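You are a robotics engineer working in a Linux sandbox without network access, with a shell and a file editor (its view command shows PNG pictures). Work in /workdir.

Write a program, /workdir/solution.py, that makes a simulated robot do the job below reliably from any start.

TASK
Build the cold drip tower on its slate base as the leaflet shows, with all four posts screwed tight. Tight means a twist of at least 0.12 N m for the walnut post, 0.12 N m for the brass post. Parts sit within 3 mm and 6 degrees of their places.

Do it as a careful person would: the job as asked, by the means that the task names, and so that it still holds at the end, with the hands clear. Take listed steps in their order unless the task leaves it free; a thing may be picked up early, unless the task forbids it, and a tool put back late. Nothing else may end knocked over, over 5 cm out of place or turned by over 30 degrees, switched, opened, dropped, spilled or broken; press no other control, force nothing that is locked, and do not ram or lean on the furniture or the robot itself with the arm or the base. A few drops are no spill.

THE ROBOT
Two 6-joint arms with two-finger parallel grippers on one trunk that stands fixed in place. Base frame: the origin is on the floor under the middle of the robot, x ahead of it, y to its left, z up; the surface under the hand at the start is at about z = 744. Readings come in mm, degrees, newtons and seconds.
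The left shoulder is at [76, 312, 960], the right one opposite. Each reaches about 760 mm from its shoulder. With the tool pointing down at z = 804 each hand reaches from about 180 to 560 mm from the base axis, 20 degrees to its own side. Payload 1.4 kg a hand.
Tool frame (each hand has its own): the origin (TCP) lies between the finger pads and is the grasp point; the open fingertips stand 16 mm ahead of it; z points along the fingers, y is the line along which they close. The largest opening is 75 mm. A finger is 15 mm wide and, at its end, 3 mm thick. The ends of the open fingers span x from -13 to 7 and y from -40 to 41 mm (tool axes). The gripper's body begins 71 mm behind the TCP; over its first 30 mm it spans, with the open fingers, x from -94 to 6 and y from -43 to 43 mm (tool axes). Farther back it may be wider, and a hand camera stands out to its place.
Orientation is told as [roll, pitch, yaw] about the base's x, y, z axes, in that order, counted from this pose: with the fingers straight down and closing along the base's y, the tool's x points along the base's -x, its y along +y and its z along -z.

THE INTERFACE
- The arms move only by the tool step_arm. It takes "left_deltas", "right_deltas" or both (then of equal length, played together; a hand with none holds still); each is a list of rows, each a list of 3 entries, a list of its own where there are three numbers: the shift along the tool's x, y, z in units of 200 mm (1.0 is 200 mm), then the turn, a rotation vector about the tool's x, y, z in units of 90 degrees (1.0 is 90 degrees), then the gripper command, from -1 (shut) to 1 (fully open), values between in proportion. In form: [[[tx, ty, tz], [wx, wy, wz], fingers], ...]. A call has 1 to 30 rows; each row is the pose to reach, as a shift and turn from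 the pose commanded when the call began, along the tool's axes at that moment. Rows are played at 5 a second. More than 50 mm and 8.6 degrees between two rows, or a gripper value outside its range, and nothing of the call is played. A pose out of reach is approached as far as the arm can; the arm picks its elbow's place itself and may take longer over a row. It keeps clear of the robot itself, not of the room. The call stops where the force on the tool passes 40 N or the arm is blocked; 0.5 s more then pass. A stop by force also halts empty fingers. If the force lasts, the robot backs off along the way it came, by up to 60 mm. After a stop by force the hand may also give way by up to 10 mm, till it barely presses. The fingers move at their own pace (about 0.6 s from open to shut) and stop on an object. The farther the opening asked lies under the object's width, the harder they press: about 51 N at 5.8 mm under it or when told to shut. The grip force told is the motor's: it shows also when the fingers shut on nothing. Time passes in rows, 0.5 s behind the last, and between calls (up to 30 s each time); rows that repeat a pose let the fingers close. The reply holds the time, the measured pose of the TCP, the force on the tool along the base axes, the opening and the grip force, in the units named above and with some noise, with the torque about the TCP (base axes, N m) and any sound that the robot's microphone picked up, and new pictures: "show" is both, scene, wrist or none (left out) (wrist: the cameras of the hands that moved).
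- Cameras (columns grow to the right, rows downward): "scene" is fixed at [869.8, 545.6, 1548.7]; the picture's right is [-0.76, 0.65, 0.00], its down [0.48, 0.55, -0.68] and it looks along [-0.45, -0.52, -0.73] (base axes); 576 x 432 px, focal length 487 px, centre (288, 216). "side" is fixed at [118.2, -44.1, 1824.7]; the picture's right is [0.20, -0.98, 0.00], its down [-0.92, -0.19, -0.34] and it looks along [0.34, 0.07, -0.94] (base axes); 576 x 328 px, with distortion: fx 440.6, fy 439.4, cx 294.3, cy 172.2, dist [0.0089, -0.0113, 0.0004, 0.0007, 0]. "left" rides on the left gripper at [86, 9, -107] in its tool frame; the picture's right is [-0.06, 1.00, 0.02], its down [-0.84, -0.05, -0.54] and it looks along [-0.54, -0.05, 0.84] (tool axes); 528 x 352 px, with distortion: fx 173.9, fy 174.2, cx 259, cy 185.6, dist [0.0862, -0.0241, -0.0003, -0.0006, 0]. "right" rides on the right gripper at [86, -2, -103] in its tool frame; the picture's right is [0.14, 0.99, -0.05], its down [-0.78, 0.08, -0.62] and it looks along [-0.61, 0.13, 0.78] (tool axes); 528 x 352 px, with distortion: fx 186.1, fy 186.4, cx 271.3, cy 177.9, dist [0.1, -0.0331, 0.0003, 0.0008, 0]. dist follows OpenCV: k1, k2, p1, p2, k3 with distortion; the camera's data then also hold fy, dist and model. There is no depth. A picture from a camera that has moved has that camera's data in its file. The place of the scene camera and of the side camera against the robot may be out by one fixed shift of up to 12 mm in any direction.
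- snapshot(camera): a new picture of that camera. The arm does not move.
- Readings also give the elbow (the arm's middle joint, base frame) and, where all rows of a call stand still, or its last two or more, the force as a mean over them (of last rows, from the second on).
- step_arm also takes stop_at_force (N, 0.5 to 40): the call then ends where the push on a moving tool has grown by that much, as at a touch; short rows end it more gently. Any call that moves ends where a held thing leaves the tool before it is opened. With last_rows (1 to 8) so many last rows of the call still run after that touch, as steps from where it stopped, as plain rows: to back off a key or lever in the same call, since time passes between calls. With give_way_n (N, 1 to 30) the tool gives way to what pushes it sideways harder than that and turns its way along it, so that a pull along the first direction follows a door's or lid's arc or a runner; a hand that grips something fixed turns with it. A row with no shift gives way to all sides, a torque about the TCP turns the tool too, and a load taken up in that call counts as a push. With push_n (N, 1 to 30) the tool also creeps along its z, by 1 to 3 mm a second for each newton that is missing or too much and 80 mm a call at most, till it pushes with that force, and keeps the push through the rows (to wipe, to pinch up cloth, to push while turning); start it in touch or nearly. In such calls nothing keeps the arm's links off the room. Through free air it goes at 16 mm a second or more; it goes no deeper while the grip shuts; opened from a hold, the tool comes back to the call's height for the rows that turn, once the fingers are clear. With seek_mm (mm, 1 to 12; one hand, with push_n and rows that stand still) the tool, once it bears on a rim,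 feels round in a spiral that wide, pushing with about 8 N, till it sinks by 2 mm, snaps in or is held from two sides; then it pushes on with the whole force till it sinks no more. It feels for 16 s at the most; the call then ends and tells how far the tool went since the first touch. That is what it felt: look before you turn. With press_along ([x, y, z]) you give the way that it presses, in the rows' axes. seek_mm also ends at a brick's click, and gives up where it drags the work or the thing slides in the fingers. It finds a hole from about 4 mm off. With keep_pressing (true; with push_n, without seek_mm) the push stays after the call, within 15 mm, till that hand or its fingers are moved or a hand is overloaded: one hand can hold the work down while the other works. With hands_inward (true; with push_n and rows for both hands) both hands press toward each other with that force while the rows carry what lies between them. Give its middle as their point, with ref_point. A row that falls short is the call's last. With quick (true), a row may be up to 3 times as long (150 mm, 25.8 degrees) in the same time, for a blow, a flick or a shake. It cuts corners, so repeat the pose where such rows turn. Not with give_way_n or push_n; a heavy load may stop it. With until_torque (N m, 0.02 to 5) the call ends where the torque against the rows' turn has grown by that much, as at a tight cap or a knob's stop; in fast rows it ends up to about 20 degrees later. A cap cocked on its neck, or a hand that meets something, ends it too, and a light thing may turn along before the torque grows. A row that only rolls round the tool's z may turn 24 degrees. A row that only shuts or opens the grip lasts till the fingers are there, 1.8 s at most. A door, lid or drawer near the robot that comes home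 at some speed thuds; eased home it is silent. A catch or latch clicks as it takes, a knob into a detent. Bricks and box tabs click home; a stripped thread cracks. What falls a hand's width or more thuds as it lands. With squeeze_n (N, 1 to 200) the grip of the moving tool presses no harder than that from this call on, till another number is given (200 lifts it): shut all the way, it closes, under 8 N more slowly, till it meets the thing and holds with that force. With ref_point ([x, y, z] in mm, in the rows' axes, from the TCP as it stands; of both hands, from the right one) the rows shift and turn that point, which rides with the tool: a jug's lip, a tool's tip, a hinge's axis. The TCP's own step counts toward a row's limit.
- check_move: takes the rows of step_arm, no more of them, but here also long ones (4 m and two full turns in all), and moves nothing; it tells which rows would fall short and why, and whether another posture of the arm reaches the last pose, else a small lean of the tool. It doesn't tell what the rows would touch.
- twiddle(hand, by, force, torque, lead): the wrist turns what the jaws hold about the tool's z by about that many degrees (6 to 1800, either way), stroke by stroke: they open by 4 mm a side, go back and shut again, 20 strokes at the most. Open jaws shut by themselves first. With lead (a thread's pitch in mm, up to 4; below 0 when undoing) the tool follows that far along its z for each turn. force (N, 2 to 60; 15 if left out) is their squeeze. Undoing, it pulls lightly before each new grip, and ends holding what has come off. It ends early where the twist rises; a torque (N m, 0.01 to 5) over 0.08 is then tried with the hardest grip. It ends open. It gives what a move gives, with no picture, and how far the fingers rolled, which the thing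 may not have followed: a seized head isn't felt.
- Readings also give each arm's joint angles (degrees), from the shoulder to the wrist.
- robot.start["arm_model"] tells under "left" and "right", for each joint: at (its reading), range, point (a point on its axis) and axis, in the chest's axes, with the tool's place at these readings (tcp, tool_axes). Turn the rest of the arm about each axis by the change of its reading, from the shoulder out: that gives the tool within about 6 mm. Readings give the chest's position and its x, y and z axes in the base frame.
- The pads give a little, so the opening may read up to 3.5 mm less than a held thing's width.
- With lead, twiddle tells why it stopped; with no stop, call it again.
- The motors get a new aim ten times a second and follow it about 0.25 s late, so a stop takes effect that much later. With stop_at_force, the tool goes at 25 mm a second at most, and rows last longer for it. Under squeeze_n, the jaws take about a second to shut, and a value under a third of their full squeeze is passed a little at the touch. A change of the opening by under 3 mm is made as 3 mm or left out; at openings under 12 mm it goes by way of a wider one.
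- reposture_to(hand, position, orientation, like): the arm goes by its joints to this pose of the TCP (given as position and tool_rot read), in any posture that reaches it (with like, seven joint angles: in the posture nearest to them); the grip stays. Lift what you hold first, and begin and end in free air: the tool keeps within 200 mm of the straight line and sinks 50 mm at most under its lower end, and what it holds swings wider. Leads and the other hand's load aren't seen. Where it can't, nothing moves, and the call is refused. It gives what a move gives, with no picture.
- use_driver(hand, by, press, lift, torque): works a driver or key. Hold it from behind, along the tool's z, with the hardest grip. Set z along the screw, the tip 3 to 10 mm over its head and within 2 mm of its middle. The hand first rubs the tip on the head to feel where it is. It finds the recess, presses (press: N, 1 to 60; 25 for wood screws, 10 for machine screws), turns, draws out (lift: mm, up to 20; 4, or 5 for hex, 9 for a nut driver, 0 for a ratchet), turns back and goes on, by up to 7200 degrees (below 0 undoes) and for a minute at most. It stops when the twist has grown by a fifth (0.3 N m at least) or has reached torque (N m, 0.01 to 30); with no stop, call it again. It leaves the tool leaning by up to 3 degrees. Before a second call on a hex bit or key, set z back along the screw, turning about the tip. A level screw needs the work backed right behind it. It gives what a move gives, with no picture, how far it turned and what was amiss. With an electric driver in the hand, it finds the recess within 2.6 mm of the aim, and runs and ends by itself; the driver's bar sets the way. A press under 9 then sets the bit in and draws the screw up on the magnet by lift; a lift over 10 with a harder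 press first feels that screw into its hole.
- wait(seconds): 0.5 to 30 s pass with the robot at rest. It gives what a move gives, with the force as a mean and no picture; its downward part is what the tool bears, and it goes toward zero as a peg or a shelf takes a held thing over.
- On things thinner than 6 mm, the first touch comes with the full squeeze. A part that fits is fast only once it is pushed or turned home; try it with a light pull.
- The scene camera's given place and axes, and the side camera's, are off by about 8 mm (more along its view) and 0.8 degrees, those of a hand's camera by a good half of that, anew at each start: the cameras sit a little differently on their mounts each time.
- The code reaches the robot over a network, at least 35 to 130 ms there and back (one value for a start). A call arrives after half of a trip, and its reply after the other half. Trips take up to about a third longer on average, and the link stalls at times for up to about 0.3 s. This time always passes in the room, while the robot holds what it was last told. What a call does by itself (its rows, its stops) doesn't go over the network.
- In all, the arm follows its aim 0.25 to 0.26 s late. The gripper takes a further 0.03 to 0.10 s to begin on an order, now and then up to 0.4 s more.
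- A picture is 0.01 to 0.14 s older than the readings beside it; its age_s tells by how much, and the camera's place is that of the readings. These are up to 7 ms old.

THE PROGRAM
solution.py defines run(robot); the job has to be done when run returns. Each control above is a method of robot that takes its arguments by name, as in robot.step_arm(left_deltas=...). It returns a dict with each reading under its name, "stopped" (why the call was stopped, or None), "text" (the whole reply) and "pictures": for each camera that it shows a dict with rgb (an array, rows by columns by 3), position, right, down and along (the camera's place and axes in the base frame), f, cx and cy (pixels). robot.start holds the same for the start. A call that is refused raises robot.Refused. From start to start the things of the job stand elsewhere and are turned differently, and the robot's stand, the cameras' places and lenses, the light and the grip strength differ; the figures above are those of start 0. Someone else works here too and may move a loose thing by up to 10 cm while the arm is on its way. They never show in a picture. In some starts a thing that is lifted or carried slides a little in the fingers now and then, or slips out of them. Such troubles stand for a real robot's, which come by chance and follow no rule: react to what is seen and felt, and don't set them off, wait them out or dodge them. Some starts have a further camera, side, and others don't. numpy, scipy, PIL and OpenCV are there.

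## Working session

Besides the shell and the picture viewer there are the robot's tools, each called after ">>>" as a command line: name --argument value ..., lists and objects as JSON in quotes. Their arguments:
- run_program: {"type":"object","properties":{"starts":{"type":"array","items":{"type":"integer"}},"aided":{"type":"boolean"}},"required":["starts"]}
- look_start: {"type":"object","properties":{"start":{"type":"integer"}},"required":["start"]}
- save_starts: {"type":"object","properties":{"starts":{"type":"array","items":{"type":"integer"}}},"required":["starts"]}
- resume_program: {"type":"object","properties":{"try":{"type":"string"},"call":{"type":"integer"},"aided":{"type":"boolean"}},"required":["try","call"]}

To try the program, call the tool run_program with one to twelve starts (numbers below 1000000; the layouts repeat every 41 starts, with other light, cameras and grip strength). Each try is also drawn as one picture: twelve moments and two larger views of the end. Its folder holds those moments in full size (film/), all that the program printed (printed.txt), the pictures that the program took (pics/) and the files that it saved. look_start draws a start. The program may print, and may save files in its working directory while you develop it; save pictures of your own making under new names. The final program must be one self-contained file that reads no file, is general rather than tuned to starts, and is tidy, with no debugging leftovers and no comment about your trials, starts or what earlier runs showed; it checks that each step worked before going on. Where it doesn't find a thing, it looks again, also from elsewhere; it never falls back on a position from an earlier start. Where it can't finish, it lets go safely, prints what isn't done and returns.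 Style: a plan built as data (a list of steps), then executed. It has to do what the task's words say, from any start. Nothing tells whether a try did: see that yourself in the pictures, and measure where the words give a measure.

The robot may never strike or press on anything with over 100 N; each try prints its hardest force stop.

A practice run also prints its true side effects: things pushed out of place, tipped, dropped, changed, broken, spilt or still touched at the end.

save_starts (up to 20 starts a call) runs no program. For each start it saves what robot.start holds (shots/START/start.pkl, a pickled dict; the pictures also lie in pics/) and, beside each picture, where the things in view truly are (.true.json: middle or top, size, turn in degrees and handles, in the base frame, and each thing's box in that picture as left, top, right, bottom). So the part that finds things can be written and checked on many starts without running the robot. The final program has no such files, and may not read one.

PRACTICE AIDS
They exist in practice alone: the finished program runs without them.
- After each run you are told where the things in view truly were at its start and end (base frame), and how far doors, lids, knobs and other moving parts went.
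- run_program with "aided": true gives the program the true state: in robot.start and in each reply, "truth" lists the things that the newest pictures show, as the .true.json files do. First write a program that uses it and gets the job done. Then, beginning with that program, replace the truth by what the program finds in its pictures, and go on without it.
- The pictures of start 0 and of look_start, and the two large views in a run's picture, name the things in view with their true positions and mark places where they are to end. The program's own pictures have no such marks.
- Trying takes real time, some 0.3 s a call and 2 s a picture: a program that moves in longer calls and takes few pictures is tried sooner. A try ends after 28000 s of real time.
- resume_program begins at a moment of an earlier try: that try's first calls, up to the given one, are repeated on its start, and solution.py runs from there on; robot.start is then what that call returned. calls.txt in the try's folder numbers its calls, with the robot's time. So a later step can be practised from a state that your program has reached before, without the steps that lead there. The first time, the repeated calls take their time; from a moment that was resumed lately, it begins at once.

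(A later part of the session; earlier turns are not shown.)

```bash
cd /workdir && cat src/f_planning.py src/g_plan.py src/h_building.py dev/dlib.py dev/x1.py dev/x3.py dev/t11.py
```

```text
# ---------------------------------------------------------------- planning

TRAVEL_GAP = 18.0
BODY_GAP = 9.0
HOVER = 45.0
TILTS = np.arange(-48, 79, 6)


@dataclass(frozen=True)
class Grip:
    """Where the pads hold a part: height, width there, the pads' point along the tool, and squeeze."""
    height: float
    width: float
    bite: float = 10.0
    squeeze: float = 30.0


GRIPS = {
    COASTER: Grip(8.5, 57, squeeze=20), WALNUT_POST: Grip(84, 19.8, 4), SERVER: Grip(56, 55.5, 4, 25),
    LONG_DECK: Grip(9.5, 58, squeeze=40), BRASS_POST: Grip(87, 18, 4, 40), RING: Grip(17.5, 47.8, squeeze=20),
    AMBER_GLASS: Grip(54, 54, 4, 25), FILTER: Grip(37.5, 13.6), SPREADER: Grip(12.5, 55.8, squeeze=20),
    SHORT_DECK: Grip(9.5, 58, squeeze=40), BLUE_GLASS: Grip(60, 54, 4, 25), NOZZLE: Grip(74.5, 14.8),
    COVER: Grip(22, 14), FINIAL: Grip(16, 18.3),
}


@dataclass
class Grasp:
    """One hand's way to carry a part: the tool's poses at both ends, and the part's pose in the tool."""
    hand: str
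    pick: np.ndarray
    place: np.ndarray
    held: np.ndarray
    merit: float


def pick_opening(shape, scale):
    return min(FULL_OPENING, GRIPS[shape].width * scale + 16)


def release_opening(shape, scale):
    return min(FULL_OPENING, GRIPS[shape].width * scale + 8)


class Planner:
    """Finds grasps, viewpoints and ways that keep the arms clear of everything."""

    def __init__(self, world, arms):
        self.world, self.arms = world, arms
        self.random = np.random.default_rng(1)

    def tool_balls(self, hand, opening=None, cargo=()):
        """Spheres over the hand and what it carries, given as (shape, pose in the tool) or as held now."""
        world = self.world
        if opening is None:
            opening = self.arms.postures[hand].opening
            cargo = [(t.shape, t.pose) for t in world.things if t.holder == hand]
        return np.concatenate([hand_balls(opening, world.mounts[hand])]
                              + [moved_balls(pose, shape.balls() * world.scale) for shape, pose in cargo])

    def balls_at(self, hand, joints, tool_balls=None):
        tool_balls = self.tool_balls(hand) if tool_balls is None else tool_balls
        return arm_balls(link_frames(self.world.stands[hand], joints), tool_balls)

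    def gaps(self, balls, ignore=(), other_arm=None, grazing=False):
        """The least distance to any obstacle for each set of spheres; a grazing hand may near the table."""
        world = self.world
        centres, radii = balls[..., :3].reshape(-1, 3), balls[..., 3].ravel()
        floor = centres[:, 2] - world.table
        gaps = world.clutter.query(centres, distance_upper_bound=100)[0] - 12
        for thing in world.things:
            if not thing.holder and thing not in ignore:
                pose, shape = world.pose_of(thing), thing.shape
                reach = world.scale * (shape.radius + shape.height * np.sin(lean(pose) * RAD)) + 2 * TRAVEL_GAP
                near = np.flatnonzero(np.abs(centres[:, 1] - pose[1, 3]) < reach + radii)
                near = near[np.abs(centres[near, 0] - pose[0, 3]) < reach + radii[near]]
                distance = shape.distance(placed(inverse(pose), centres[near]) / world.scale) * world.scale
                nearest = floor if shape is BOARD else gaps
                nearest[near] = np.minimum(nearest[near], distance)
        if other_arm is not None:
            for group in (other_arm[other_arm[:, 3] < 15], other_arm[other_arm[:, 3] >= 15]):
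                distance, index = cKDTree(group[:, :3]).query(centres, 3, distance_upper_bound=150)
                gaps = np.minimum(gaps, (distance - np.r_[group[:, 3], 0][index]).min(axis=1) - 5)
        floor = np.where(grazing & (floor > radii * 1.3 - 1), np.inf, floor)
        return (np.minimum(gaps, floor) - radii).reshape(balls.shape[:-1]).min(axis=-1)

    def clearance(self, hand, joints, tool_balls, **options):
        """The same for the arm at true joint angles; the robot guards its own body by the readings."""
        gaps = self.gaps(self.balls_at(hand, joints, tool_balls), **options)
        readings = joints - self.arms.postures[hand].terms @ self.world.errors[hand]
        balls = arm_balls(link_frames(STANDS[hand], readings), tool_balls[:HAND_BALL_COUNT])[..., 3:, :]
        to_body = depth_outside(ROBOT_SOLIDS, balls[..., :3]).min(axis=-1) - balls[..., 3]
        return np.minimum(gaps, to_body.min(axis=-1) - BODY_GAP)

    def route(self, hand, goal):
        """Corners of a free way from where the arm is to these true joint angles."""
        stand, start, tool_balls = self.world.stands[hand], self.arms.joints(hand), self.tool_balls(hand)
        other = self.balls_at(OTHER[hand], self.arms.joints(OTHER[hand]))

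        def gaps(joints):
            return self.clearance(hand, joints, tool_balls, other_arm=other)

        ends = np.array([start, goal])
        places, end_gaps = forward(stand, ends)[:, :3, 3], gaps(ends)

        def free(a, b, margin):
            way = np.linspace(a, b, int(np.max(np.abs(b - a) / (1.5, 2, 2, 4, 5, 8))) + 3)
            away = norm(forward(stand, way)[:, None, :3, 3] - places)
            needed = np.minimum(margin, np.min(end_gaps - 2 + np.maximum(away - 40, 0) / 8, axis=1))
            return all(np.all(gaps(way[k::3]) > needed[k::3]) for k in range(3))

        if free(start, goal, TRAVEL_GAP):
            return [goal]
        poses = forward(stand, start + self.random.random((400, 1)).round(1) * (goal - start))
        detours = self.random.normal(size=(400, 6)) * (50, 50, 50, 12, 12, 12) + (-20, 0, 90, 0, -12, 0)
        vias = backward(stand, twisted(poses, detours * self.random.uniform(0.3, 2.5, (400, 1))))
        vias = vias[joint_room(vias) > 3]
        vias = vias[np.argsort(norm(vias - start) + norm(vias - goal))]
        vias = vias[gaps(vias) > TRAVEL_GAP + 5]
        vias = vias[::len(vias) // 60 + 1]
        for margin in (TRAVEL_GAP, TRAVEL_GAP / 2):
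            firsts, lasts = [], []
            for via in vias:
                first, last = free(start, via, margin), free(via, goal, margin)
                if first and last:
                    return [via, goal]
                firsts, lasts = firsts + [via] * first, lasts + [via] * last
            for first, last in sorted(product(firsts, lasts), key=lambda pair: norm(pair[0] - pair[1]))[:60]:
                if free(first, last, margin):
                    return [first, last, goal]
        raise Failed(f"no free way was found for the {hand} arm")

    def holds(self, shape, azimuths, tilts):
        """Tool poses in the part's frame."""
        grip = GRIPS[shape]
        return tool_pose(EZ * grip.height * self.world.scale, azimuths, tilts) @ shift(-EZ * grip.bite)

    def stances(self, hand, shape, pose, opening, rise, ignore):
        """For each tilt, the merit and the pose of the best stance of the tool at a part in this pose."""
        azimuths = np.arange(0, 360, 12 if shape.round else 180)
        tools = pose @ self.holds(shape, azimuths, TILTS[:, None])
        rises = np.linspace(0, rise, int(rise / 25) + 2)
        joints = backward(self.world.stands[hand], raised(tools[:, :, None], rises))
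        room = joint_room(joints).min(axis=-1)
        merits = np.full(room.shape, -np.inf)
        fit = (room > 4) & (tools[..., 2, 2] < -0.15)
        if fit.any():
            gaps = self.clearance(hand, joints[fit], self.tool_balls(hand, opening), ignore=ignore, grazing=True)
            gaps, wrist = gaps.min(axis=-1), np.abs(joints[fit][:, 0, 4:]).sum(axis=-1)
            merits[fit] = np.where(gaps > 0.5, -40 / np.clip(gaps, 0.5, 15) - 40 / room[fit] - wrist / 80, -np.inf)
        return merits.max(axis=1), tools[np.arange(len(TILTS)), merits.argmax(axis=1)]

    def grasp(self, thing, start, goal, rise, mates=(), hands=SIDE):
        """The best way to carry a part from one pose to another, or None."""
        shape, scale, best = thing.shape, self.world.scale, None
        for hand in hands:
            pick_merits, picks = self.stances(hand, shape, start, pick_opening(shape, scale), HOVER, [thing])
            if np.isfinite(pick_merits).any():
                merits, places = self.stances(hand, shape, goal, release_opening(shape, scale), rise, [thing, *mates])
                merits += pick_merits - ((TILTS - 12) / 25) ** 2
                k = merits.argmax()
                if merits[k] > (best.merit if best else -np.inf):
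                    best = Grasp(hand, picks[k], places[k], inverse(self.holds(shape, 0, TILTS[k])), merits[k])
        return best

    def sweep(self, post, opening):
        """The hand, tilt and azimuths, in clockwise order, of the best stroke for screwing a post."""
        tilts, azimuths = np.arange(-12, 55, 6), np.arange(198, -199, -6)
        tools, best = self.world.pose_of(post) @ self.holds(post.shape, azimuths, tilts[:, None]), (-np.inf,)
        for hand in SIDE:
            joints = backward(self.world.stands[hand], raised(tools[:, :, None], np.array([0, HOVER + 10])))
            gaps = self.clearance(hand, joints, self.tool_balls(hand, opening), ignore=[post])
            fit = (joint_room(joints) > (8, 3)).all(axis=-1) & (gaps > 7).all(axis=-1)
            for tilt, row in zip(tilts, fit):
                ends = np.flatnonzero(np.diff(np.r_[0, row, 0])).reshape(-1, 2)
                for first, last in ends[ends[:, 1] - ends[:, 0] > 5]:
                    best = max(best, (np.log(last - first) - abs(tilt) / 50, hand, tilt, first, last))
        if len(best) == 1:
            raise Failed(f"no hand can turn the {post.shape.name}")
        return best[1], best[2], azimuths[best[3]:best[4]]

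    def viewpoint(self, hand, target, other_arm, eyes=(), steepness=25, ignore=()):
        """True joint angles from which the hand's camera sees the target, and not as the given eyes do."""
        world, view, count = self.world, self.arms.views[hand], 5000
        azimuth, elevation, distance, pan, dip = self.random.uniform(
            (0, 5, 135, -45, -5), (360, 85, 330, 45, 50), (count, 5)).T
        ways = (turn(EZ, azimuth) @ turn(EY, elevation))[:, :3, 0]
        tools = tool_pose(target - ways * distance[:, None], azimuth + pan, 90 - elevation - dip)
        tools = tools @ shift(-world.mounts[hand][:3, 3])
        joints = backward(world.stands[hand], tools)
        surroundings = placed(view.pose @ inverse(tools @ world.mounts[hand]), target + 28 * np.r_[np.eye(3), -np.eye(3)])
        merits = -distance / 50 - np.abs(elevation - steepness) / 20 - norm(joints - self.arms.joints(hand)) / 150
        for eye in eyes:
            merits += 5 * norm(np.cross(ways, unit(target - eye))) / len(eyes)
        order = np.argsort(-merits)
        order = order[((joint_room(joints) > 5) & view.sees(surroundings)[1].all(axis=1))[order]][:250]
        if len(order) == 0:
            return None
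        sights = target - ways[order, None] * np.linspace(32, distance[order], 30, axis=1)[..., None]
        sights = np.concatenate([sights, np.zeros(sights.shape[:2] + (1,))], axis=-1)
        good = self.gaps(sights, [t for t in world.things if t.shape.clear or t in ignore], other_arm) > 2
        good &= self.clearance(hand, joints[order], self.tool_balls(hand), other_arm=other_arm) > TRAVEL_GAP + 6
        return joints[order[good][0]] if good.any() else None
# -------------------------------------------------------------------- plan

@dataclass(frozen=True)
class Step:
    """Put a part on an earlier one, at x and z in that one's frame; it sinks by `entry` on the way home."""
    name: str
    shape: Shape
    on: str
    x: float
    z: float
    entry: float
    drop: float = 0.0
    screwed: bool = False


GLASS_FLOOR = 16.0
PLAN = [
    Step("cork coaster", COASTER, "base", 0, BASE_TOP, 4, drop=4),
    Step("first walnut post", WALNUT_POST, "base", WALNUT_X, BASE_TOP, 11, screwed=True),
    Step("second walnut post", WALNUT_POST, "base", -WALNUT_X, BASE_TOP, 11, screwed=True),
    Step("glass server", SERVER, "cork coaster", 0, COASTER.height, 0),
    Step("long deck", LONG_DECK, "base", 0, BASE_TOP + WALNUT_TOP, 10.5),
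    Step("first brass post", BRASS_POST, "long deck", BRASS_X, DECK_TOP, 11, screwed=True),
    Step("second brass post", BRASS_POST, "long deck", -BRASS_X, DECK_TOP, 11, screwed=True),
    Step("lower seat ring", RING, "long deck", 0, DECK_TOP - 7.5, 7.5, drop=2),
    Step("amber glass", AMBER_GLASS, "lower seat ring", 0, RING.height - 13.4, 13.4),
    Step("white filter", FILTER, "amber glass", 0, GLASS_FLOOR, AMBER_GLASS.height - GLASS_FLOOR, drop=3),
    Step("drip spreader", SPREADER, "amber glass", 0, AMBER_GLASS.height - 4.2, 4.2),
    Step("short deck", SHORT_DECK, "long deck", 0, DECK_TOP + BRASS_TOP, 23),
    Step("upper seat ring", RING, "short deck", 0, DECK_TOP - 7.5, 7.5, drop=2),
    Step("blue glass", BLUE_GLASS, "upper seat ring", 0, RING.height - 13.4, 13.4),
    Step("drip nozzle", NOZZLE, "blue glass", 0, GLASS_FLOOR - 27, BLUE_GLASS.height - GLASS_FLOOR + 27, drop=12),
    Step("walnut cover", COVER, "blue glass", 0, BLUE_GLASS.height - 4.5, 4.5),
    Step("first finial", FINIAL, "short deck", BRASS_X, DECK_TOP, 11),
    Step("second finial", FINIAL, "short deck", -BRASS_X, DECK_TOP, 11),
]
# ---------------------------------------------------------------- building

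# Places in free air from which the left hand surveys the table: x, y, z, azimuth and tilt.
LOOKOUTS = [(270, 440, 945, 0, 0), (400, 450, 940, -20, 5), (490, 400, 940, -60, 10), (480, 260, 940, 0, 20),
            (520, 330, 940, 60, 15), (370, 250, 940, 40, 0), (260, 250, 940, 0, -5), (260, 60, 940, -10, 0),
            (380, 60, 940, -70, 0), (470, 100, 940, 40, 10), (520, 60, 1000, -30, 45), (450, 150, 1080, -50, 40),
            (270, 440, 1000, 30, 0)]


def lookout(hand, x, y, z, azimuth, tilt):
    return tool_pose((x, y * SIDE[hand], z), azimuth * SIDE[hand], tilt)


def support(sightings):
    """How much of a thing's expected outline the views show."""
    weights = np.array([sighting.trust.sum() for sighting in sightings])
    return weights @ [sighting.support for sighting in sightings] / (weights.sum() + 1)


class Builder:
    """Carries out the steps of the plan."""

    def __init__(self, robot):
        self.world = World(robot.start)
        self.arms = Arms(robot, self.world)
        self.planner = Planner(self.world, self.arms)
        self.built = {}

    def begin(self):
        views = []
        for hand, place in product(SIDE, LOOKOUTS):
            self.arms.glide(hand, lookout(hand, *place), step=35)
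            views.append(self.arms.look(hand))
        survey(self.world, views, [step.shape for step in PLAN])
        self.world.covariance *= 4
        self.built["base"] = self.world.base

    def go(self, hand, pose):
        self.arms.travel(hand, self.planner.route(hand, backward(self.world.stands[hand], pose)))

    def park(self, hand):
        rest = lookout(hand, *LOOKOUTS[-1])
        if norm(twist_between(self.arms.tool(hand), rest)) > 40:
            self.arms.openings[hand] = FULL_OPENING
            self.go(hand, rest)

    def observe(self, hands, things):
        """Take pictures and fit the things to them; returns the sightings of each."""
        return Adjustment(self.world, [self.arms.look(hand) for hand in hands]).fit_edges(list(things))

    def near(self, place, reach=130):
        return [t for t in self.world.things if not t.holder and t.shape is not BOARD
                and norm(self.world.pose_of(t)[:3, 3] - place[:3, 3]) < reach]

    def seat(self, step):
        """A step's goal in the frame of the part that it goes on."""
        return shift(np.array([step.x, 0, step.z]) * self.world.scale)

    def goal(self, step):
        return self.world.pose_of(self.built[step.on]) @ self.seat(step)

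    def take(self, thing, grasp, pick):
        """Note that the hand now holds the thing, centred and squared by the pads."""
        error = twist_between(np.eye(4), inverse(self.arms.tool(grasp.hand)) @ pick) * (1, 0, 1, 0, 1, 0)
        held = twisted(np.eye(4), error) @ grasp.held
        pads = shift(EZ * GRIPS[thing.shape].bite - held[:3, 3])
        self.world.reset(thing, held, (1.5, 0.6, 1.5, 0.7, 2, 0.7), pads, holder=grasp.hand)

    def tool_for(self, thing, near, goal):
        """The tool's pose that brings the held thing to the goal, turned as little as may be from `near`."""
        pose = aligned(near @ thing.pose, goal[:3, 2])
        if not thing.shape.round:
            pose = goal @ turn(EZ, 180 * (pose[:3, 0] @ goal[:3, 0] < 0))
        return shift(goal[:3, 3] - pose[:3, 3]) @ pose @ inverse(thing.pose)
import pickle, time, traceback, os, glob
np.set_printoptions(precision=2, suppress=True, linewidth=200)
class Tap:
    def __init__(s, robot):
        s.r = robot; s.start = robot.start; s.Refused = robot.Refused; s.n = 0; s.log = []; s.t = robot.start['time']; s.truth = robot.start.get('truth')
    def __getattr__(s, name):
        f = getattr(s.r, name)
        def call(**kw):
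            o = f(**kw); s.n += 1; s.t = o.get('time', s.t); s.truth = o.get('truth') or s.truth
            s.log.append((name, kw, {k: v for k, v in o.items() if k != 'pictures'})); return o
        return call
SHAPES = {s.name: s for s in list(globals().values()) if isinstance(s, Shape)}
class Pk(pickle.Pickler):
    def persistent_id(s, o):
        if isinstance(o, Shape): return 'S' + o.name
        if isinstance(o, Tap): return 'T'
        if isinstance(o, type) and o.__module__ == Shape.__module__ and globals().get(o.__name__) is o: return 'C' + o.__name__
class Un(pickle.Unpickler):
    def persistent_load(s, k): return SHAPES[k[1:]] if k[0] == 'S' else globals()[k[1:]] if k[0] == 'C' else TAP
TAP = None
def dump(o, name):
    with open(name, 'wb') as f: Pk(f).dump(o)
def undump(name): return Un(open(name, 'rb')).load()
def say(*a): print(f'[{TAP.n} {TAP.t:.0f}s]', *[round(float(x), 3) if isinstance(x, (float, np.floating)) else x for x in a], file=open('say.txt', 'a'), flush=True)
def overlay(S, name):
    views = list({id(s.view): s.view for l in S.values() for s in l}.values())
    for v in views:
        im = cv2.resize(v.rgb, None, fx=3, fy=3, interpolation=cv2.INTER_CUBIC)
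        for l in S.values():
            for s in l:
                if s.view is v:
                    for p, q in zip(s.pixels + s.normals * s.moved[:, None], s._matches(s.moved, .8).max(1)):
                        cv2.circle(im, tuple(np.rint((p + .5) * 3 - .5).astype(int).tolist()), 1, (0, 255, 0) if q > .3 else (255, 0, 255), -1)
        cv2.imwrite(f'{name}{v.hand[0]}.jpg', im[::-1, ::-1, ::-1], [1, 80])
_observe = Builder.observe
def observe(self, *a, **k):
    S = _observe(self, *a, **k); overlay(S, f'o{TAP.n:04d}'); return S
Builder.observe = observe
def checkpoint(b): dump(b, f'c{TAP.n:04d}.pkl'); say('checkpoint')
def boot(robot):
    global TAP
    TAP = Tap(robot)
    if robot.start['time'] > 1:
        for f in sorted(glob.glob('/workdir/runs/*/c[0-9]*.pkl'))[::-1]:
            b = undump(f)
            if abs(b.arms.reply['time'] - robot.start['time']) < 40 and norm(np.subtract(b.arms.reply['left_position'] + b.arms.reply['right_position'], robot.start['left_position'] + robot.start['right_position'])) < 1:
                TAP.n = int(f[-8:-4]); say('resumed', f); return b
    b = Builder(TAP); b.begin(); say('scale', b.world.scale, len(b.world.things), os.path.exists('/workdir/runs')); return b
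def run(robot):
    try: main(boot(robot))
    except Exception: traceback.print_exc(file=__import__('sys').stdout)
    pickle.dump(TAP.log, open('calls.pkl', 'wb'))
def err(b,h,T): return twist_between(T,b.arms.tool(h))
def pick(b,step):
    w,A,P=b.world,b.arms,b.planner
    c=[(P.grasp(t,t.pose,raised(b.goal(step),step.drop),step.entry*w.scale+20),t) for t in w.things if t.shape is step.shape and not t.parent]
    g,t=max([x for x in c if x[0]],key=lambda x:x[0].merit); h=g.hand; say(step.name,h,180-lean(g.pick),g.merit)
    rel=inverse(t.pose)@g.pick; b.park(OTHER[h]); A.openings[h]=pick_opening(t.shape,w.scale)
    b.go(h,raised(g.pick,HOVER)); say('hover',err(b,h,raised(g.pick,HOVER))); e0=err(b,h,t.pose@rel)
    S=b.observe([h],b.near(t.pose)); say('sup',support(S[t]),'upd',err(b,h,t.pose@rel)-e0,w.scale)
    A.glide(h,raised(t.pose@rel,6)); say('glide',err(b,h,raised(t.pose@rel,6))); e0=err(b,h,t.pose@rel)
    S=b.observe([h],b.near(t.pose)); say('sup',support(S[t]),'upd',err(b,h,t.pose@rel)-e0,w.scale)
    m=A.settle(h,t.pose@rel); say('settle',err(b,h,t.pose@rel),m)
    o=A.grip(h,0,squeeze_n=GRIPS[t.shape].squeeze); say('opening',o,GRIPS[t.shape].width*w.scale,err(b,h,t.pose@rel))
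    T=t.pose@rel; b.take(t,g,T); A.glide(h,raised(T,HOVER)); say('lift',err(b,h,raised(T,HOVER)),A.postures[h].opening); p0=t.pose
    S=b.observe([h],[t]); say('held',support(S[t]),twist_between(p0,t.pose),w.scale)
    return t,g
def off(b,t,step):
    p=inverse(b.goal(step))@b.world.pose_of(t,b.arms.postures); R=b.goal(step)
    return np.r_[rotated(R,p[:3,3]),rotated(R,p[:3,2])[:2]/RAD]
def bring(b,t,g,step):
    w,A,P=b.world,b.arms,b.planner; h=g.hand; o=OTHER[h]; E=step.entry*w.scale
    tool=lambda z:b.tool_for(t,g.place,raised(b.goal(step),z))
    b.go(h,tool(E+20)); say('above',off(b,t,step))
    S=b.observe([h],b.near(b.goal(step))+[t]); say('own',off(b,t,step),support(S[t]),w.scale)
    swept=P.balls_at(h,backward(w.stands[h],np.array([tool(0),tool(E+20),tool(E+45)]))).reshape(-1,4)
    q=P.viewpoint(o,raised(b.goal(step),E)[:3,3],swept,[A.views[h].eye]); hands=[h]
    if q is not None: A.travel(o,P.route(o,q)); hands.append(o)
    S=b.observe(hands,b.near(b.goal(step))+[t]); say('both',len(hands),off(b,t,step),support(S[t]),w.scale)
    for k in range(3):
        m=A.settle(h,tool(E+7)); say('settle',off(b,t,step),m); A.droops[h]=A.droops[h]+m*.6/(k+1)
        S=b.observe(hands,b.near(b.goal(step))+[t]); say('  look',off(b,t,step),support(S[t]),w.scale)
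    return tool,hands
def main(b):
    w,A,P=b.world,b.arms,b.planner; step=PLAN[1]; t=b.built[step.name]; op=42
    h,tilt,az=P.sweep(t,op); say(h,tilt,az[[0,-1]]); b.park(OTHER[h]); A.openings[h]=op
    at=lambda a:w.pose_of(t)@P.holds(t.shape,a,tilt)
    b.go(h,raised(at(az[0]),55)); b.observe([h],b.near(b.goal(step))); A.glide(h,at(az[0])); tight=0
    for k in range(12):
        w.loosen(t.slot,(.1,.1,1,.1,.1,0)); w.loosen(w.base.slot,(1,1,0,0,0,1.5))
        S=b.observe([h],b.near(b.goal(step),250)); say('stroke',k,off(b,t,step),support(S[t]),'base',w.base.pose[:2,3],heading(w.base.pose[:,0]),err(b,h,at(az[0])))
        o=A.grip(h,0,squeeze_n=40); say('grip',o,err(b,h,at(az[0])),A.reply[h+'_torque'])
        parts=np.array_split(az[1:],3)
        for p in parts:
            c0=A.commands[h]; st=A.follow(h,at(p),until_torque=.2); say('turn',p[-1],st,err(b,h,at(p[-1])),A.commands[h]-A.postures[h].joints,A.reply[h+'_torque'],A.reply[h+'_ft_force'])
            if st: say(A.reply['text'][:300]); break
        A.grip(h,op)
        if st:
            tight+=1; T=A.tool(h)
            for j in range(2): m=A.settle(h,T); say('resync',m); A.commands[h]=A.commands[h]+m*(j==0)
        a=heading(rotated(inverse(w.pose_of(t)),A.tool(h)[:3,1]))-90; a=(a-p[-1]+120)%360-120+p[-1]
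        w.loosen(t.slot,(.1,.1,1,.1,.1,0)); w.loosen(w.base.slot,(1,1,0,0,0,4))
        S=b.observe([h],b.near(b.goal(step),250)); say('  end',a,off(b,t,step),support(S[t]),'base',w.base.pose[:2,3],heading(w.base.pose[:,0]),support(S[w.base]),[(x['centre'],x['yaw']) for x in TAP.truth if 'base' in x['name'] or 'post' in x['name']])
        if tight>2 or support(S[w.base])<.5: break
        A.follow(h,at(np.linspace(a,az[0],int(abs(az[0]-a)/7)+2)[1:]))
from off import *
sys.path.insert(0,'tmp'); from truth import truth
from multiprocessing import Pool
class R: pass
def job(s):
    T=truth(s); st=pickle.load(open(f'shots/{s}/start.pkl','rb')); w=World(st); r=R(); r.start=st; A=Arms(r,w); P=Planner(w,A); t0=time.time()
    b=[t for t in T if 'base' in t['name']][0]; w.scale=b['size'][0]/190; w.clutter=cKDTree([[2000,0,0]])
    for t in [b]+[t for t in T if t is not b]:
        sh=SH[t['name']]; th=w.add(sh,shift((*t['centre'][:2],t['centre'][2]-sh.height*w.scale/2))@turn(EZ,t['yaw']),[1]*6)
    w.base=w.things[0]; built={'base':w.base}; out=f"{s} {b['centre'][:2]} {b['yaw']}:"
    if w.base.pose[0,0]<0: w.base.pose=w.base.pose@turn(EZ,180)
    for k in PLAN:
        c=[t for t in w.things if t.shape is k.shape and not t.parent]; loc=shift(np.array((k.x,0,k.z))*w.scale); goal=raised(w.pose_of(built[k.on])@loc,k.drop)
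        rise=k.entry*w.scale+20-k.drop; g=None
        if c: th=c[0]; g=P.grasp(th,th.pose,goal,rise)
        else: th=w.add(k.shape,np.eye(4),[1]*6)
        nm=k.shape.name.split()[1][:3]
        if g: out+=f" {nm}{g.hand[0]}{180-lean(g.place):.0f}!" if g.merit<-35 else ''
        else:
            pl=''.join(f'{h[0]}{TILTS[np.isfinite(m)].min()}'+'p'*np.isfinite(P.stances(h,k.shape,th.pose,pick_opening(k.shape,w.scale),HOVER,[th])[0]).any().item() for h in SIDE for m in [P.stances(h,k.shape,goal,release_opening(k.shape,w.scale),rise,[th])[0]] if np.isfinite(m).any())
            out+=f" [{nm} {pl or 'NONE'}]" if c or not pl else ''
        w.reset(th,loc,[1]*6,parent=built[k.on]); built[k.name]=th
    return out+f' {time.time()-t0:.0f}s'
if __name__=='__main__':
    for o in Pool(2).imap(job,range(41)): print(o.replace('.0',''))
```

View /workdir/start0/pics/000_scene.png

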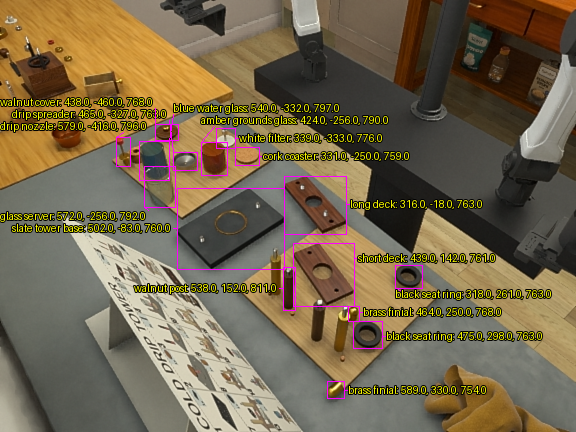

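```bash
cd /workdir; ls tmp | grep -v pkl; ls runs; cat dev/rect.py dev/fake.py dev/off.py tmp/truth.py dev/mont.py dev/calls.py dev/ck.py dev/sub.py dev/build.py; rm -f tmp/k0* tmp/l0* tmp/kx.pkl
```

```text
a.png
b.png
layout.py
sheet.py
truth.py
004_start82
005_start1
005_start14
005_start4
006_start1
007_start1
008_start1
009_start82
010_start41
010_start43
010_start47
010_start49
010_start52
010_start56
010_start58
010_start69
010_start72
010_start74
010_start76
010_start81
011_start43
011_start47
011_start81
012_start81
013_start81
014_start81
015_start81
import sys; sys.path.insert(0,'/workdir/dev')
from sol import *; from view import *
from boxpnp import project,campose
P=pics(load('009'))
ims=[]
for k,y,off in((29,0,(0,0)),(30,-40,(0,0))):
    p=P[k]; T=read_pose('left',p['st']); s=2.6
    X,Z=np.meshgrid(np.arange(150,-170,-1/s),np.arange(-290,40,1/s))
    u=project(p,*campose(p),placed(T,np.c_[X.ravel(),0*X.ravel()+y,Z.ravel()])).astype(np.float32).reshape(X.shape+(2,))
    im=cv2.remap(p['rgb'],u[...,0]-.5,u[...,1]-.5,cv2.INTER_CUBIC); im=(255*(im/255)**.6).astype(np.uint8)
    for x in range(-160,141,20):
        for z in range(-280,40,20): cv2.circle(im,(int((150-x)*s),int((z+290)*s)),2 if x%100 or z%100 else 4,(255,0,0) if x==0 or z==0 else (0,255,0),-1)
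    ims.append(im)
grid(ims,2,'tmp/a.png')
def crop(k,x,y,w=70,h=90,s=5): 
    im=P[k]['rgb'][::-1,::-1][y:y+h,x:x+w]; return (255*(cv2.resize(np.ascontiguousarray(im),None,fx=s,fy=s,interpolation=cv2.INTER_CUBIC)/255)**.7).astype(np.uint8)
grid([crop(42,235,215,95,95),crop(63,240,190,95,95),crop(35,205,165,95,95),crop(45,115,255,95,95),crop(37,355,105,95,95),crop(59,225,170,95,95),crop(57,160,235,95,95),crop(47,225,170,95,95)],4,'tmp/b.png')
"""dry run: ideal arms, blank pictures"""
import sys; sys.path.insert(0,'/workdir'); sys.path.insert(0,'/workdir/dev')
import os; os.makedirs('/tmp/fake',exist_ok=True); os.chdir('/tmp/fake')
import solution as S; sys.modules['sol']=S
from solution import *
from view import load
d=sys.argv[1] if len(sys.argv)>1 else '010_start43'
class Fake:
    Refused=RuntimeError
    def __init__(s): s.start=load(d)[0]['o']; s.o=dict(s.start); s.T={h:forward(STANDS[h],read_joints(h,s.start)) for h in SIDE}
    def step_arm(s,**kw):
        for h in SIDE:
            if h+'_deltas' in kw:
                r=kw[h+'_deltas']; P=np.array([np.eye(4)]+[twisted(np.eye(4),np.r_[np.array(a)*200,np.array(b)*90]) for a,b,c in r]); assert row_sizes(P).max()<1
                s.T[h]=T=s.T[h]@P[-1]; q=backward(STANDS[h],T); k=SIDE[h]
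                s.o.update({h+'_position':list(T[:3,3]),h+'_tool_rot':Rotation.from_matrix((T@turn(EY,180))[:3,:3]).as_euler('xyz',degrees=True),h+'_joint angles':[-k*q[0],q[1],0,q[2]+90,q[3],k*q[4]+90,-k*q[5]],h+'_gripper_width':max(18,(r[-1][2]+1)*37.5),'stopped':None,'time':s.o['time']+len(r)/5+.6})
        return dict(s.o)
    def snapshot(s,camera): return {'pictures':s.start['pictures']}
def fsurvey(w,v,sh):
    w2=pickle.load(open(f'/workdir/tmp/f{d}.pkl','rb'))[0]; w.__dict__.update(w2.__dict__)
    for t in w.things: t.shape=SHAPES[t.shape.name]
S.survey=fsurvey
f=Fake()
for p in f.start['pictures'].values(): p['rgb']=p['rgb']*0
run(f)
import os; os.environ['OMP_NUM_THREADS']=os.environ['OPENBLAS_NUM_THREADS']='1'
import sys,time; sys.path.insert(0,'/workdir/dev')
import sol
from sol import *; from view import *; from plot import plot
np.set_printoptions(precision=2, suppress=True, linewidth=200)
def xviews(L,tags):
    V=[]
    for p in pics(L):
        if p['tag'] in tags and p['cam'] in SIDE:
            po={}
            for h in SIDE:
                T=np.eye(4);T[:3,3],T[:3,:3]=p['cmd'][h]; po[h]=posture_of(h,p['st'],backward(STANDS[h],T))
            V.append(View(p['cam'],p,po))
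    return V
SH={s.name:s for s in vars(sol).values() if isinstance(s,Shape)}; SH.update({'slate tower base':BASE,'black seat ring':RING,'amber grounds glass':AMBER_GLASS,'blue water glass':BLUE_GLASS})
def draw(view,S,sc=3,crop=None):
    im=cv2.resize(view.rgb,None,fx=sc,fy=sc,interpolation=cv2.INTER_CUBIC)
    for t,l in S.items():
        for s in l:
            if s.view is view:
                m=s._matches(s.moved,.8).max(1)
                for p,n,d,q in zip(s.pixels,s.normals,s.moved,m):
                    cv2.circle(im,tuple(np.rint(((p+n*d+.5)*sc-.5)).astype(int)),1,(0,255,0) if q>.3 else (255,0,255),-1)
    im=im[::-1,::-1]
    if crop: im=im[int(crop[1]*sc):int(crop[3]*sc),int(crop[0]*sc):int(crop[2]*sc)]
    return np.ascontiguousarray(im)
def tri(obs):
    A=np.zeros((3,3));b=np.zeros(3)
    for v,(x,y) in obs:
        d=rotated(v.pose,v.rays(np.array([[527.-x,351.-y]])))[0]; M=np.eye(3)-np.outer(d,d); A+=M;b+=M@v.eye
    return np.linalg.solve(A,b)
cv2.setNumThreads(1)
def add_truth(w,T,sp=.4):
    w.scale=T[0]['size'][0]/190; w.covariance[0,0]=.2**2
    for t in T:
        if t['tilt']==0:
            sh=SH[t['name']]; z=(t['centre'][2]-sh.height*w.scale/2+t['foot_top_z'][0])/2
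            w.add(sh,shift((*t['centre'][:2],z))@turn(EZ,t['yaw']),[sp,sp,sp,.05,.05,.5])
def crops(w,S,t,n=4,size=300):
    l=sorted(S[t],key=lambda s:-s.trust.sum())[:n]; out=[]
    for s in l:
        v=s.view; lo,hi=s.pixels.min(0),s.pixels.max(0); c=(lo+hi)/2; sc=size/((hi-lo).max()*1.15+8)
        A=np.array([[-sc,0,size/2+sc*c[0]],[0,-sc,size/2+sc*c[1]]]); im=cv2.warpAffine(v.rgb,A,(size,size),flags=cv2.INTER_CUBIC)
        m=s._matches(s.moved,.8).max(1)
        for p,q in zip(s.pixels+s.normals*s.moved[:,None],m): cv2.circle(im,tuple(np.rint(A@np.r_[p,1]).astype(int)),1,(0,255,0) if q>.3 else (255,0,255),-1)
        cv2.putText(im,f'{s.support:.2f}',(2,12),0,.45,(255,255,0)); out.append(im)
    return out+[np.zeros((size,size,3),np.uint8)]*(n-len(out))
def rigid(P,Q):
    P=np.array(P);Q=np.array(Q); R=Rotation.align_vectors(Q-Q.mean(0),P-P.mean(0))[0].as_matrix(); G=np.eye(4);G[:3,:3]=R;G[:3,3]=Q.mean(0)-R@P.mean(0); return G
def lock(d):
    G=np.eye(4)
    for sp in (8,4,2):
        w,V,T=pickle.load(open(f'/workdir/tmp/w{d}.pkl','rb')); add_truth(w,T,sp); P0=[t.pose for t in w.things]
        for t in w.things: t.pose=aligned(G@t.pose,EZ); w.loosen(t.slot,[0,0,0,.01,.01,1.5])
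        S=Adjustment(w,V[:26]).fit_edges(list(w.things),False,3 if sp>2 else 2)
        good=[k for k,t in enumerate(w.things) if np.mean([s.support for s in S[t]])>.68]
        G=rigid([P0[k][:3,3] for k in good],[w.things[k].pose[:3,3] for k in good]) if len(good)>5 else w.things[0].pose@inverse(P0[0])
    if len(V)>26: S=Adjustment(w,V[26:]).fit_edges(list(w.things),False,3)
    return w,V,P0,G,S
import json,glob,pickle,numpy as np
def truth(s):
    out=[]
    for f in glob.glob(f'/workdir/shots/{s}/pics/*.true.json'):
        for t in json.load(open(f))['things']:
            if not any(o['name']==t['name'] and o.get('centre')==t.get('centre') and o.get('top')==t.get('top') for o in out): out.append(t)
    return out
import sys,cv2,glob,numpy as np
from view import grid
run=glob.glob(f'/workdir/runs/{sys.argv[1]}*')[0]; sc=float(sys.argv[2]); ims=[]
for a in sys.argv[4:]:
    n,*c=a.split(':'); f=sorted(glob.glob(f'{run}/o{int(n.strip("lr")):04d}{n.lstrip("0123456789")}*'))[0]; im=cv2.imread(f)[:,:,::-1]
    if c: c=[int(x) for x in c[0].split(',')]; im=im[c[1]:c[3],c[0]:c[2]]
    im=cv2.resize(im,None,fx=sc,fy=sc,interpolation=cv2.INTER_AREA); cv2.putText(im,f[-9:-4],(3,14),0,.5,(255,255,0)); ims.append(im)
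grid(ims,int(sys.argv[3]),'/workdir/tmp/a.png')
from off import *
def track(run):
    L=pickle.load(open(f'/workdir/runs/{run}/calls.pkl','rb')); return L
if __name__=='__main__':
    L=track(sys.argv[1]); prev=None
    for i,(n,kw,o) in enumerate(L):
        if n=='step_arm':
            k=[k for k in kw if 'deltas' in k][0]; h=k[:-7]
            extra=[l for l in o['text'].split('\n') if not l.startswith(('left_','right_','time','chest','left joints allow','right joints allow'))]
            if extra or str(i+1) in sys.argv[2:]: print(i+1,h,len(kw[k]),o['time'],o['stopped'],extra,o[h+'_position'],read_joints(h,o),o[h+'_ft_force'])
import sys,os; os.environ['OMP_NUM_THREADS']=os.environ['OPENBLAS_NUM_THREADS']='1'
sys.path.insert(0,'/workdir/dev')
exec(open('/workdir/dev/sol.py').read()); exec(open('/workdir/dev/dlib.py').read())
from view import grid
def sub(f,a,b,n=1):
    import glob
    f=glob.glob(f'/workdir/src/{f}_*.py')[0] if len(f)==1 else f
    s=open(f).read(); assert s.count(a)>=1,(f,a); assert n==0 or s.count(a)==1,('many',a); open(f,'w').write(s.replace(a,b))
def between(f,a,b,new):
    import glob
    f=glob.glob(f'/workdir/src/{f}_*.py')[0] if len(f)==1 else f
    s=open(f).read(); i=s.index(a); j=s.index(b,i) if b else len(s); open(f,'w').write(s[:i]+new+s[j:])
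import sys,glob
s='\n\n'.join(open(f).read().rstrip('\n')+'\n' for f in sorted(glob.glob('/workdir/src/*.py')))
open('/workdir/dev/sol.py','w').write(s)
open('/workdir/solution.py','w').write(s+''.join('\n\n'+open(f).read() for f in sys.argv[1:]))
```

View /workdir/tmp/b.png

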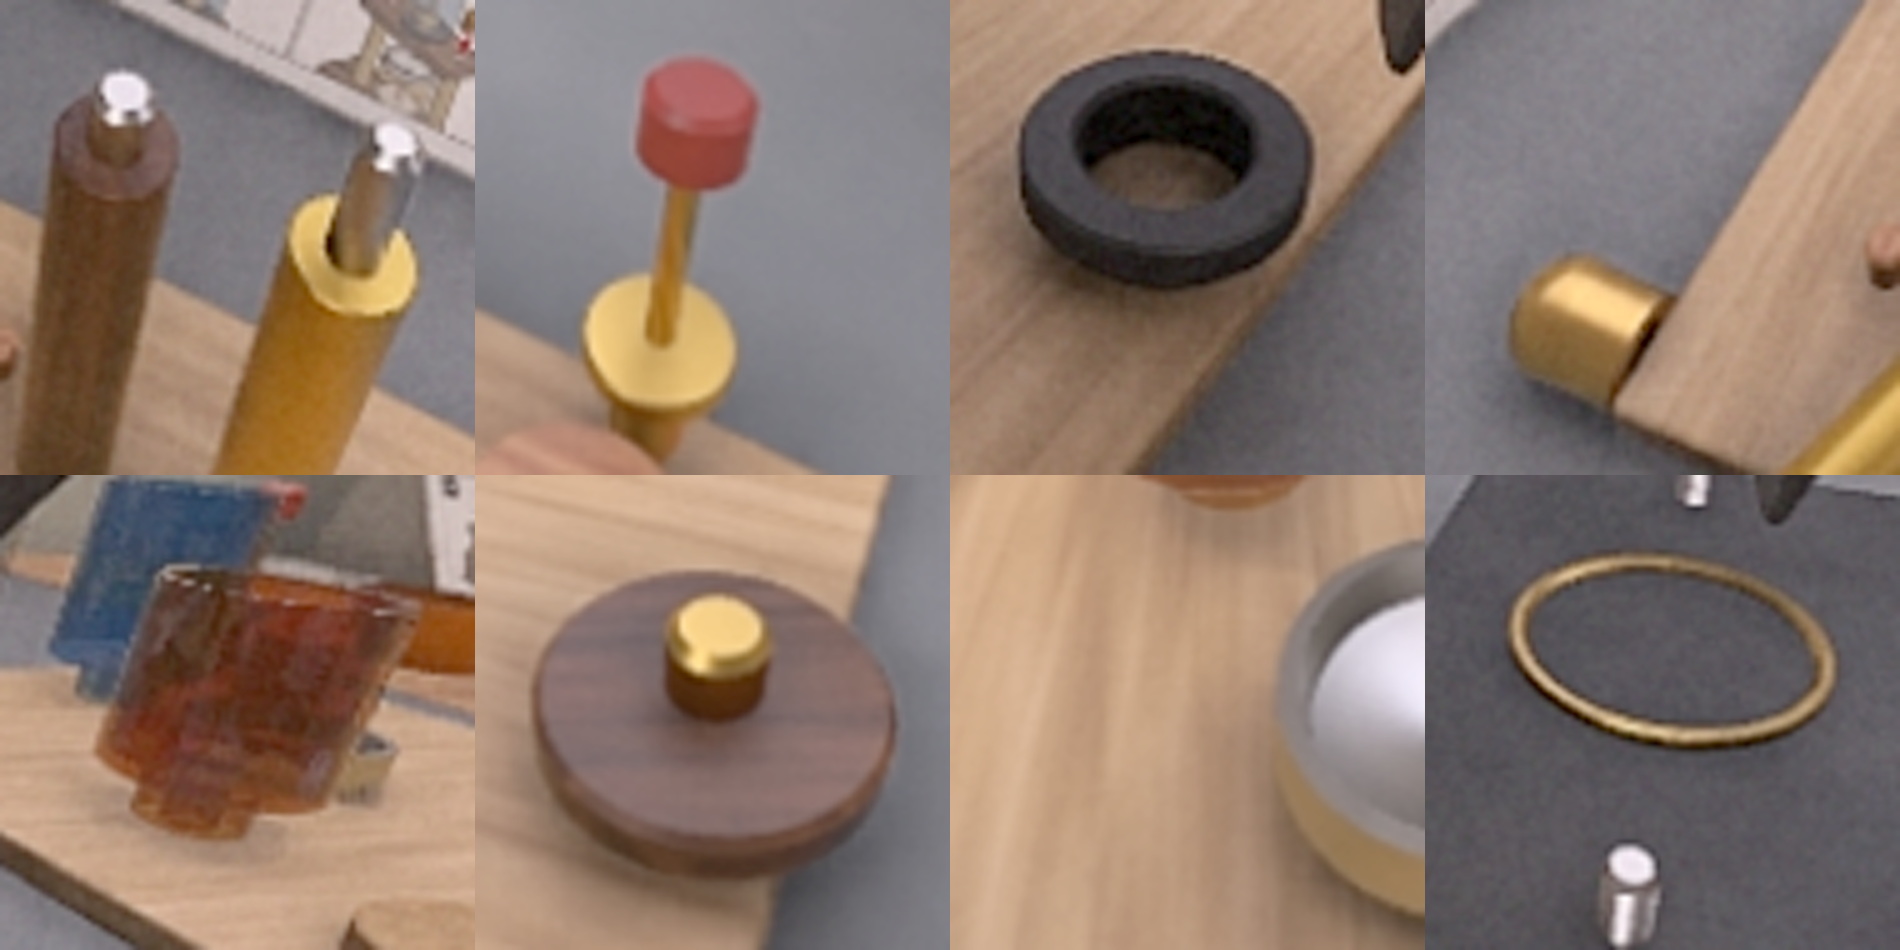

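```bash
cd /workdir && cat dev/view.py tmp/sheet.py; ls shots | tr '\n' ' '; ls shots/1 shots/1/pics; cat shots/1/pics/000_scene.true.json | head -c 1800; ls runs/009_start82 runs/009_start82/pics | head -100 | tr '\n' ' '; for s in shots/*; do ls $s/pics | grep -c side.png | tr '\n' ' '; done
```

```text
import sys,pickle,numpy as np,cv2
def load(run):
    import glob
    f=(glob.glob(f'/workdir/runs/{run}/log.pkl')+glob.glob(f'/workdir/runs/{run}*/log.pkl'))[0]
    return pickle.load(open(f,'rb'))
def pics(log):
    return [dict(p,cam=c,st=e['st'],tag=e['tag'],truth=e['o'].get('truth'),cmd=e['cmd']) for e in log for c,p in (e['o'].get('pictures') or {}).items()]
def grid(ims,cols,out):
    h=max(i.shape[0] for i in ims);w=max(i.shape[1] for i in ims)
    S=np.zeros((h*((len(ims)+cols-1)//cols),w*cols,3),np.uint8)
    for k,i in enumerate(ims): S[k//cols*h:k//cols*h+i.shape[0],k%cols*w:k%cols*w+i.shape[1]]=i
    cv2.imwrite(out,S[:,:,::-1])
if __name__=='__main__':
    P=pics(load(sys.argv[1])); sc=float(sys.argv[2]); cols=int(sys.argv[3]); crop=[int(v) for v in sys.argv[4].split(',')] if ',' in sys.argv[4] else None
    ims=[]
    for k in sys.argv[5:]:
        p=P[int(k)];im=p['rgb']
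        if p['cam'] in('left','right'): im=im[::-1,::-1]
        if crop: im=im[crop[1]:crop[3],crop[0]:crop[2]]
        im=cv2.resize(np.ascontiguousarray(im),None,fx=sc,fy=sc,interpolation=cv2.INTER_CUBIC)
        cv2.putText(im,f"{k} {p['tag']}",(3,14),0,0.5,(255,255,0)); ims.append(im)
    grid(ims,cols,'/workdir/tmp/a.png')
import sys
from PIL import Image, ImageDraw
def sheet(files, cols, out, scale=1.0, labels=None):
    ims=[Image.open(f).convert('RGB') for f in files]
    w=int(max(i.size[0] for i in ims)*scale); h=int(max(i.size[1] for i in ims)*scale)
    rows=(len(ims)+cols-1)//cols
    S=Image.new('RGB',(w*cols,h*rows))
    for k,i in enumerate(ims):
        j=i.resize((int(i.size[0]*scale),int(i.size[1]*scale)),Image.LANCZOS)
        ImageDraw.Draw(j).text((3,3),labels[k] if labels else files[k],fill=(255,255,0))
        S.paste(j,((k%cols)*w,(k//cols)*h))
    S.save(out)
if __name__=='__main__':
    sheet(sys.argv[4:],int(sys.argv[2]),sys.argv[1],float(sys.argv[3]))
0 1 10 11 12 123 13 14 15 16 17 18 19 2 20 21 22 23 24 25 26 27 28 29 3 30 31 32 33 34 35 36 37 38 39 4 40 41 42 43 44 45 5 6 7 8 82 83 84 9 shots/1:
pics
start.pkl

shots/1/pics:
000_left.json
000_left.png
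000_left.true.json
000_right.json
000_right.png
000_right.true.json
000_scene.json
000_scene.png
000_scene.true.json
000_side.json
000_side.png
000_side.true.json
{"time_s": 0.0, "things": [{"name": "slate tower base", "centre": [348.0, -16.0, 760.0], "size": [196.0, 124.0, 32.0], "yaw": 95.0, "tilt": 0, "foot_top_z": [744.0, 776.0], "box": [230, 218, 285, 285]}, {"name": "cork coaster", "centre": [276.0, -196.0, 759.0], "size": [59.0, 59.0, 9.0], "yaw": -27.0, "tilt": 0, "foot_top_z": [755.0, 764.0], "box": [321, 304, 332, 327]}, {"name": "glass server", "centre": [495.0, -310.0, 791.0], "size": [58.0, 56.0, 72.0], "yaw": 165.0, "tilt": 0, "foot_top_z": [755.0, 827.0], "box": [414, 277, 433, 292]}, {"name": "long deck", "centre": [206.0, 187.0, 766.0], "size": [176.0, 60.0, 24.0], "yaw": -101.0, "tilt": 0, "foot_top_z": [755.0, 778.0], "box": [151, 214, 204, 262]}, {"name": "short deck", "centre": [355.0, 186.0, 761.0], "size": [132.0, 60.0, 12.0], "yaw": -96.0, "tilt": 0, "foot_top_z": [755.0, 767.0], "box": [195, 189, 247, 231]}, {"name": "black seat ring", "centre": [219.0, 352.0, 763.0], "size": [50.0, 50.0, 17.0], "yaw": -11.0, "tilt": 0, "foot_top_z": [755.0, 771.0], "box": [125, 197, 145, 213]}, {"name": "brass finial", "centre": [316.0, 281.0, 768.0], "size": [19.0, 19.0, 26.0], "yaw": 86.0, "tilt": 0, "foot_top_z": [755.0, 781.0], "box": [179, 193, 188, 204]}, {"name": "black seat ring", "centre": [308.0, 340.0, 763.0], "size": [50.0, 50.0, 17.0], "yaw": 153.0, "tilt": 0, "foot_top_z": [755.0, 771.0], "box": [156, 182, 176, 198]}, {"name": "brass finial", "centre": [366.0, 370.0, 768.0], "size": [19.0, 19.0, 26.0], "yaw": 177.0, "tilt": 0, "foot_top_z": [755.0, 781.0], "box": [171, 168, 180, 179]}, {"name": "amber grounds glass", "centre": [506.0, -180.0, 789.0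], "size": [56.0, 56.0, 68.0], "yaw": 101.0, "tilt": 0, "foot_top_z": [755.0, 823.0], "box": [365, 222, 392, 256]}, {"name": "white filter", "centre": [271.0, -30runs/009_start82: calls.txt film film.png log.pkl pics printed.txt solution.py  runs/009_start82/pics: 000_left.json 000_left.png 000_right.json 000_right.png 000_scene.json 000_scene.png 000_side.json 000_side.png 002_left.json 002_left.png 004_left.json 004_left.png 007_left.json 007_left.png 009_left.json 009_left.png 012_left.json 012_left.png 014_left.json 014_left.png 016_left.json 016_left.png 019_left.json 019_left.png 021_left.json 021_left.png 024_left.json 024_left.png 026_left.json 026_left.png 029_left.json 029_left.png 031_right.json 031_right.png 033_right.json 033_right.png 036_right.json 036_right.png 038_right.json 038_right.png 041_right.json 041_right.png 043_right.json 043_right.png 045_right.json 045_right.png 048_right.json 048_right.png 050_right.json 050_right.png 053_right.json 053_right.png 055_right.json 055_right.png 058_right.json 058_right.png 063_right.json 063_right.png 065_right.json 065_right.png 069_right.json 069_right.png 072_right.json 072_right.png 075_right.json 075_right.png 078_right.json 078_right.png 084_left.json 084_left.png 089_left.json 089_left.png 094_left.json 094_left.png 099_left.json 099_left.png 103_left.json 103_left.png 108_left.json 108_left.png 113_left.json 113_left.png 117_left.json 117_left.png 122_left.json 122_left.png 126_left.json 126_left.png 131_left.json 131_left.png 1 1 1 1 1 1 1 1 1 1 1 1 1 1 1 1 1 1 1 1 1 1 1 1 1 1 1 1 1 1 1 1 1 1 1 1 1 1 1 1 1 1 1 1 1 1 1 1 1 1 
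```

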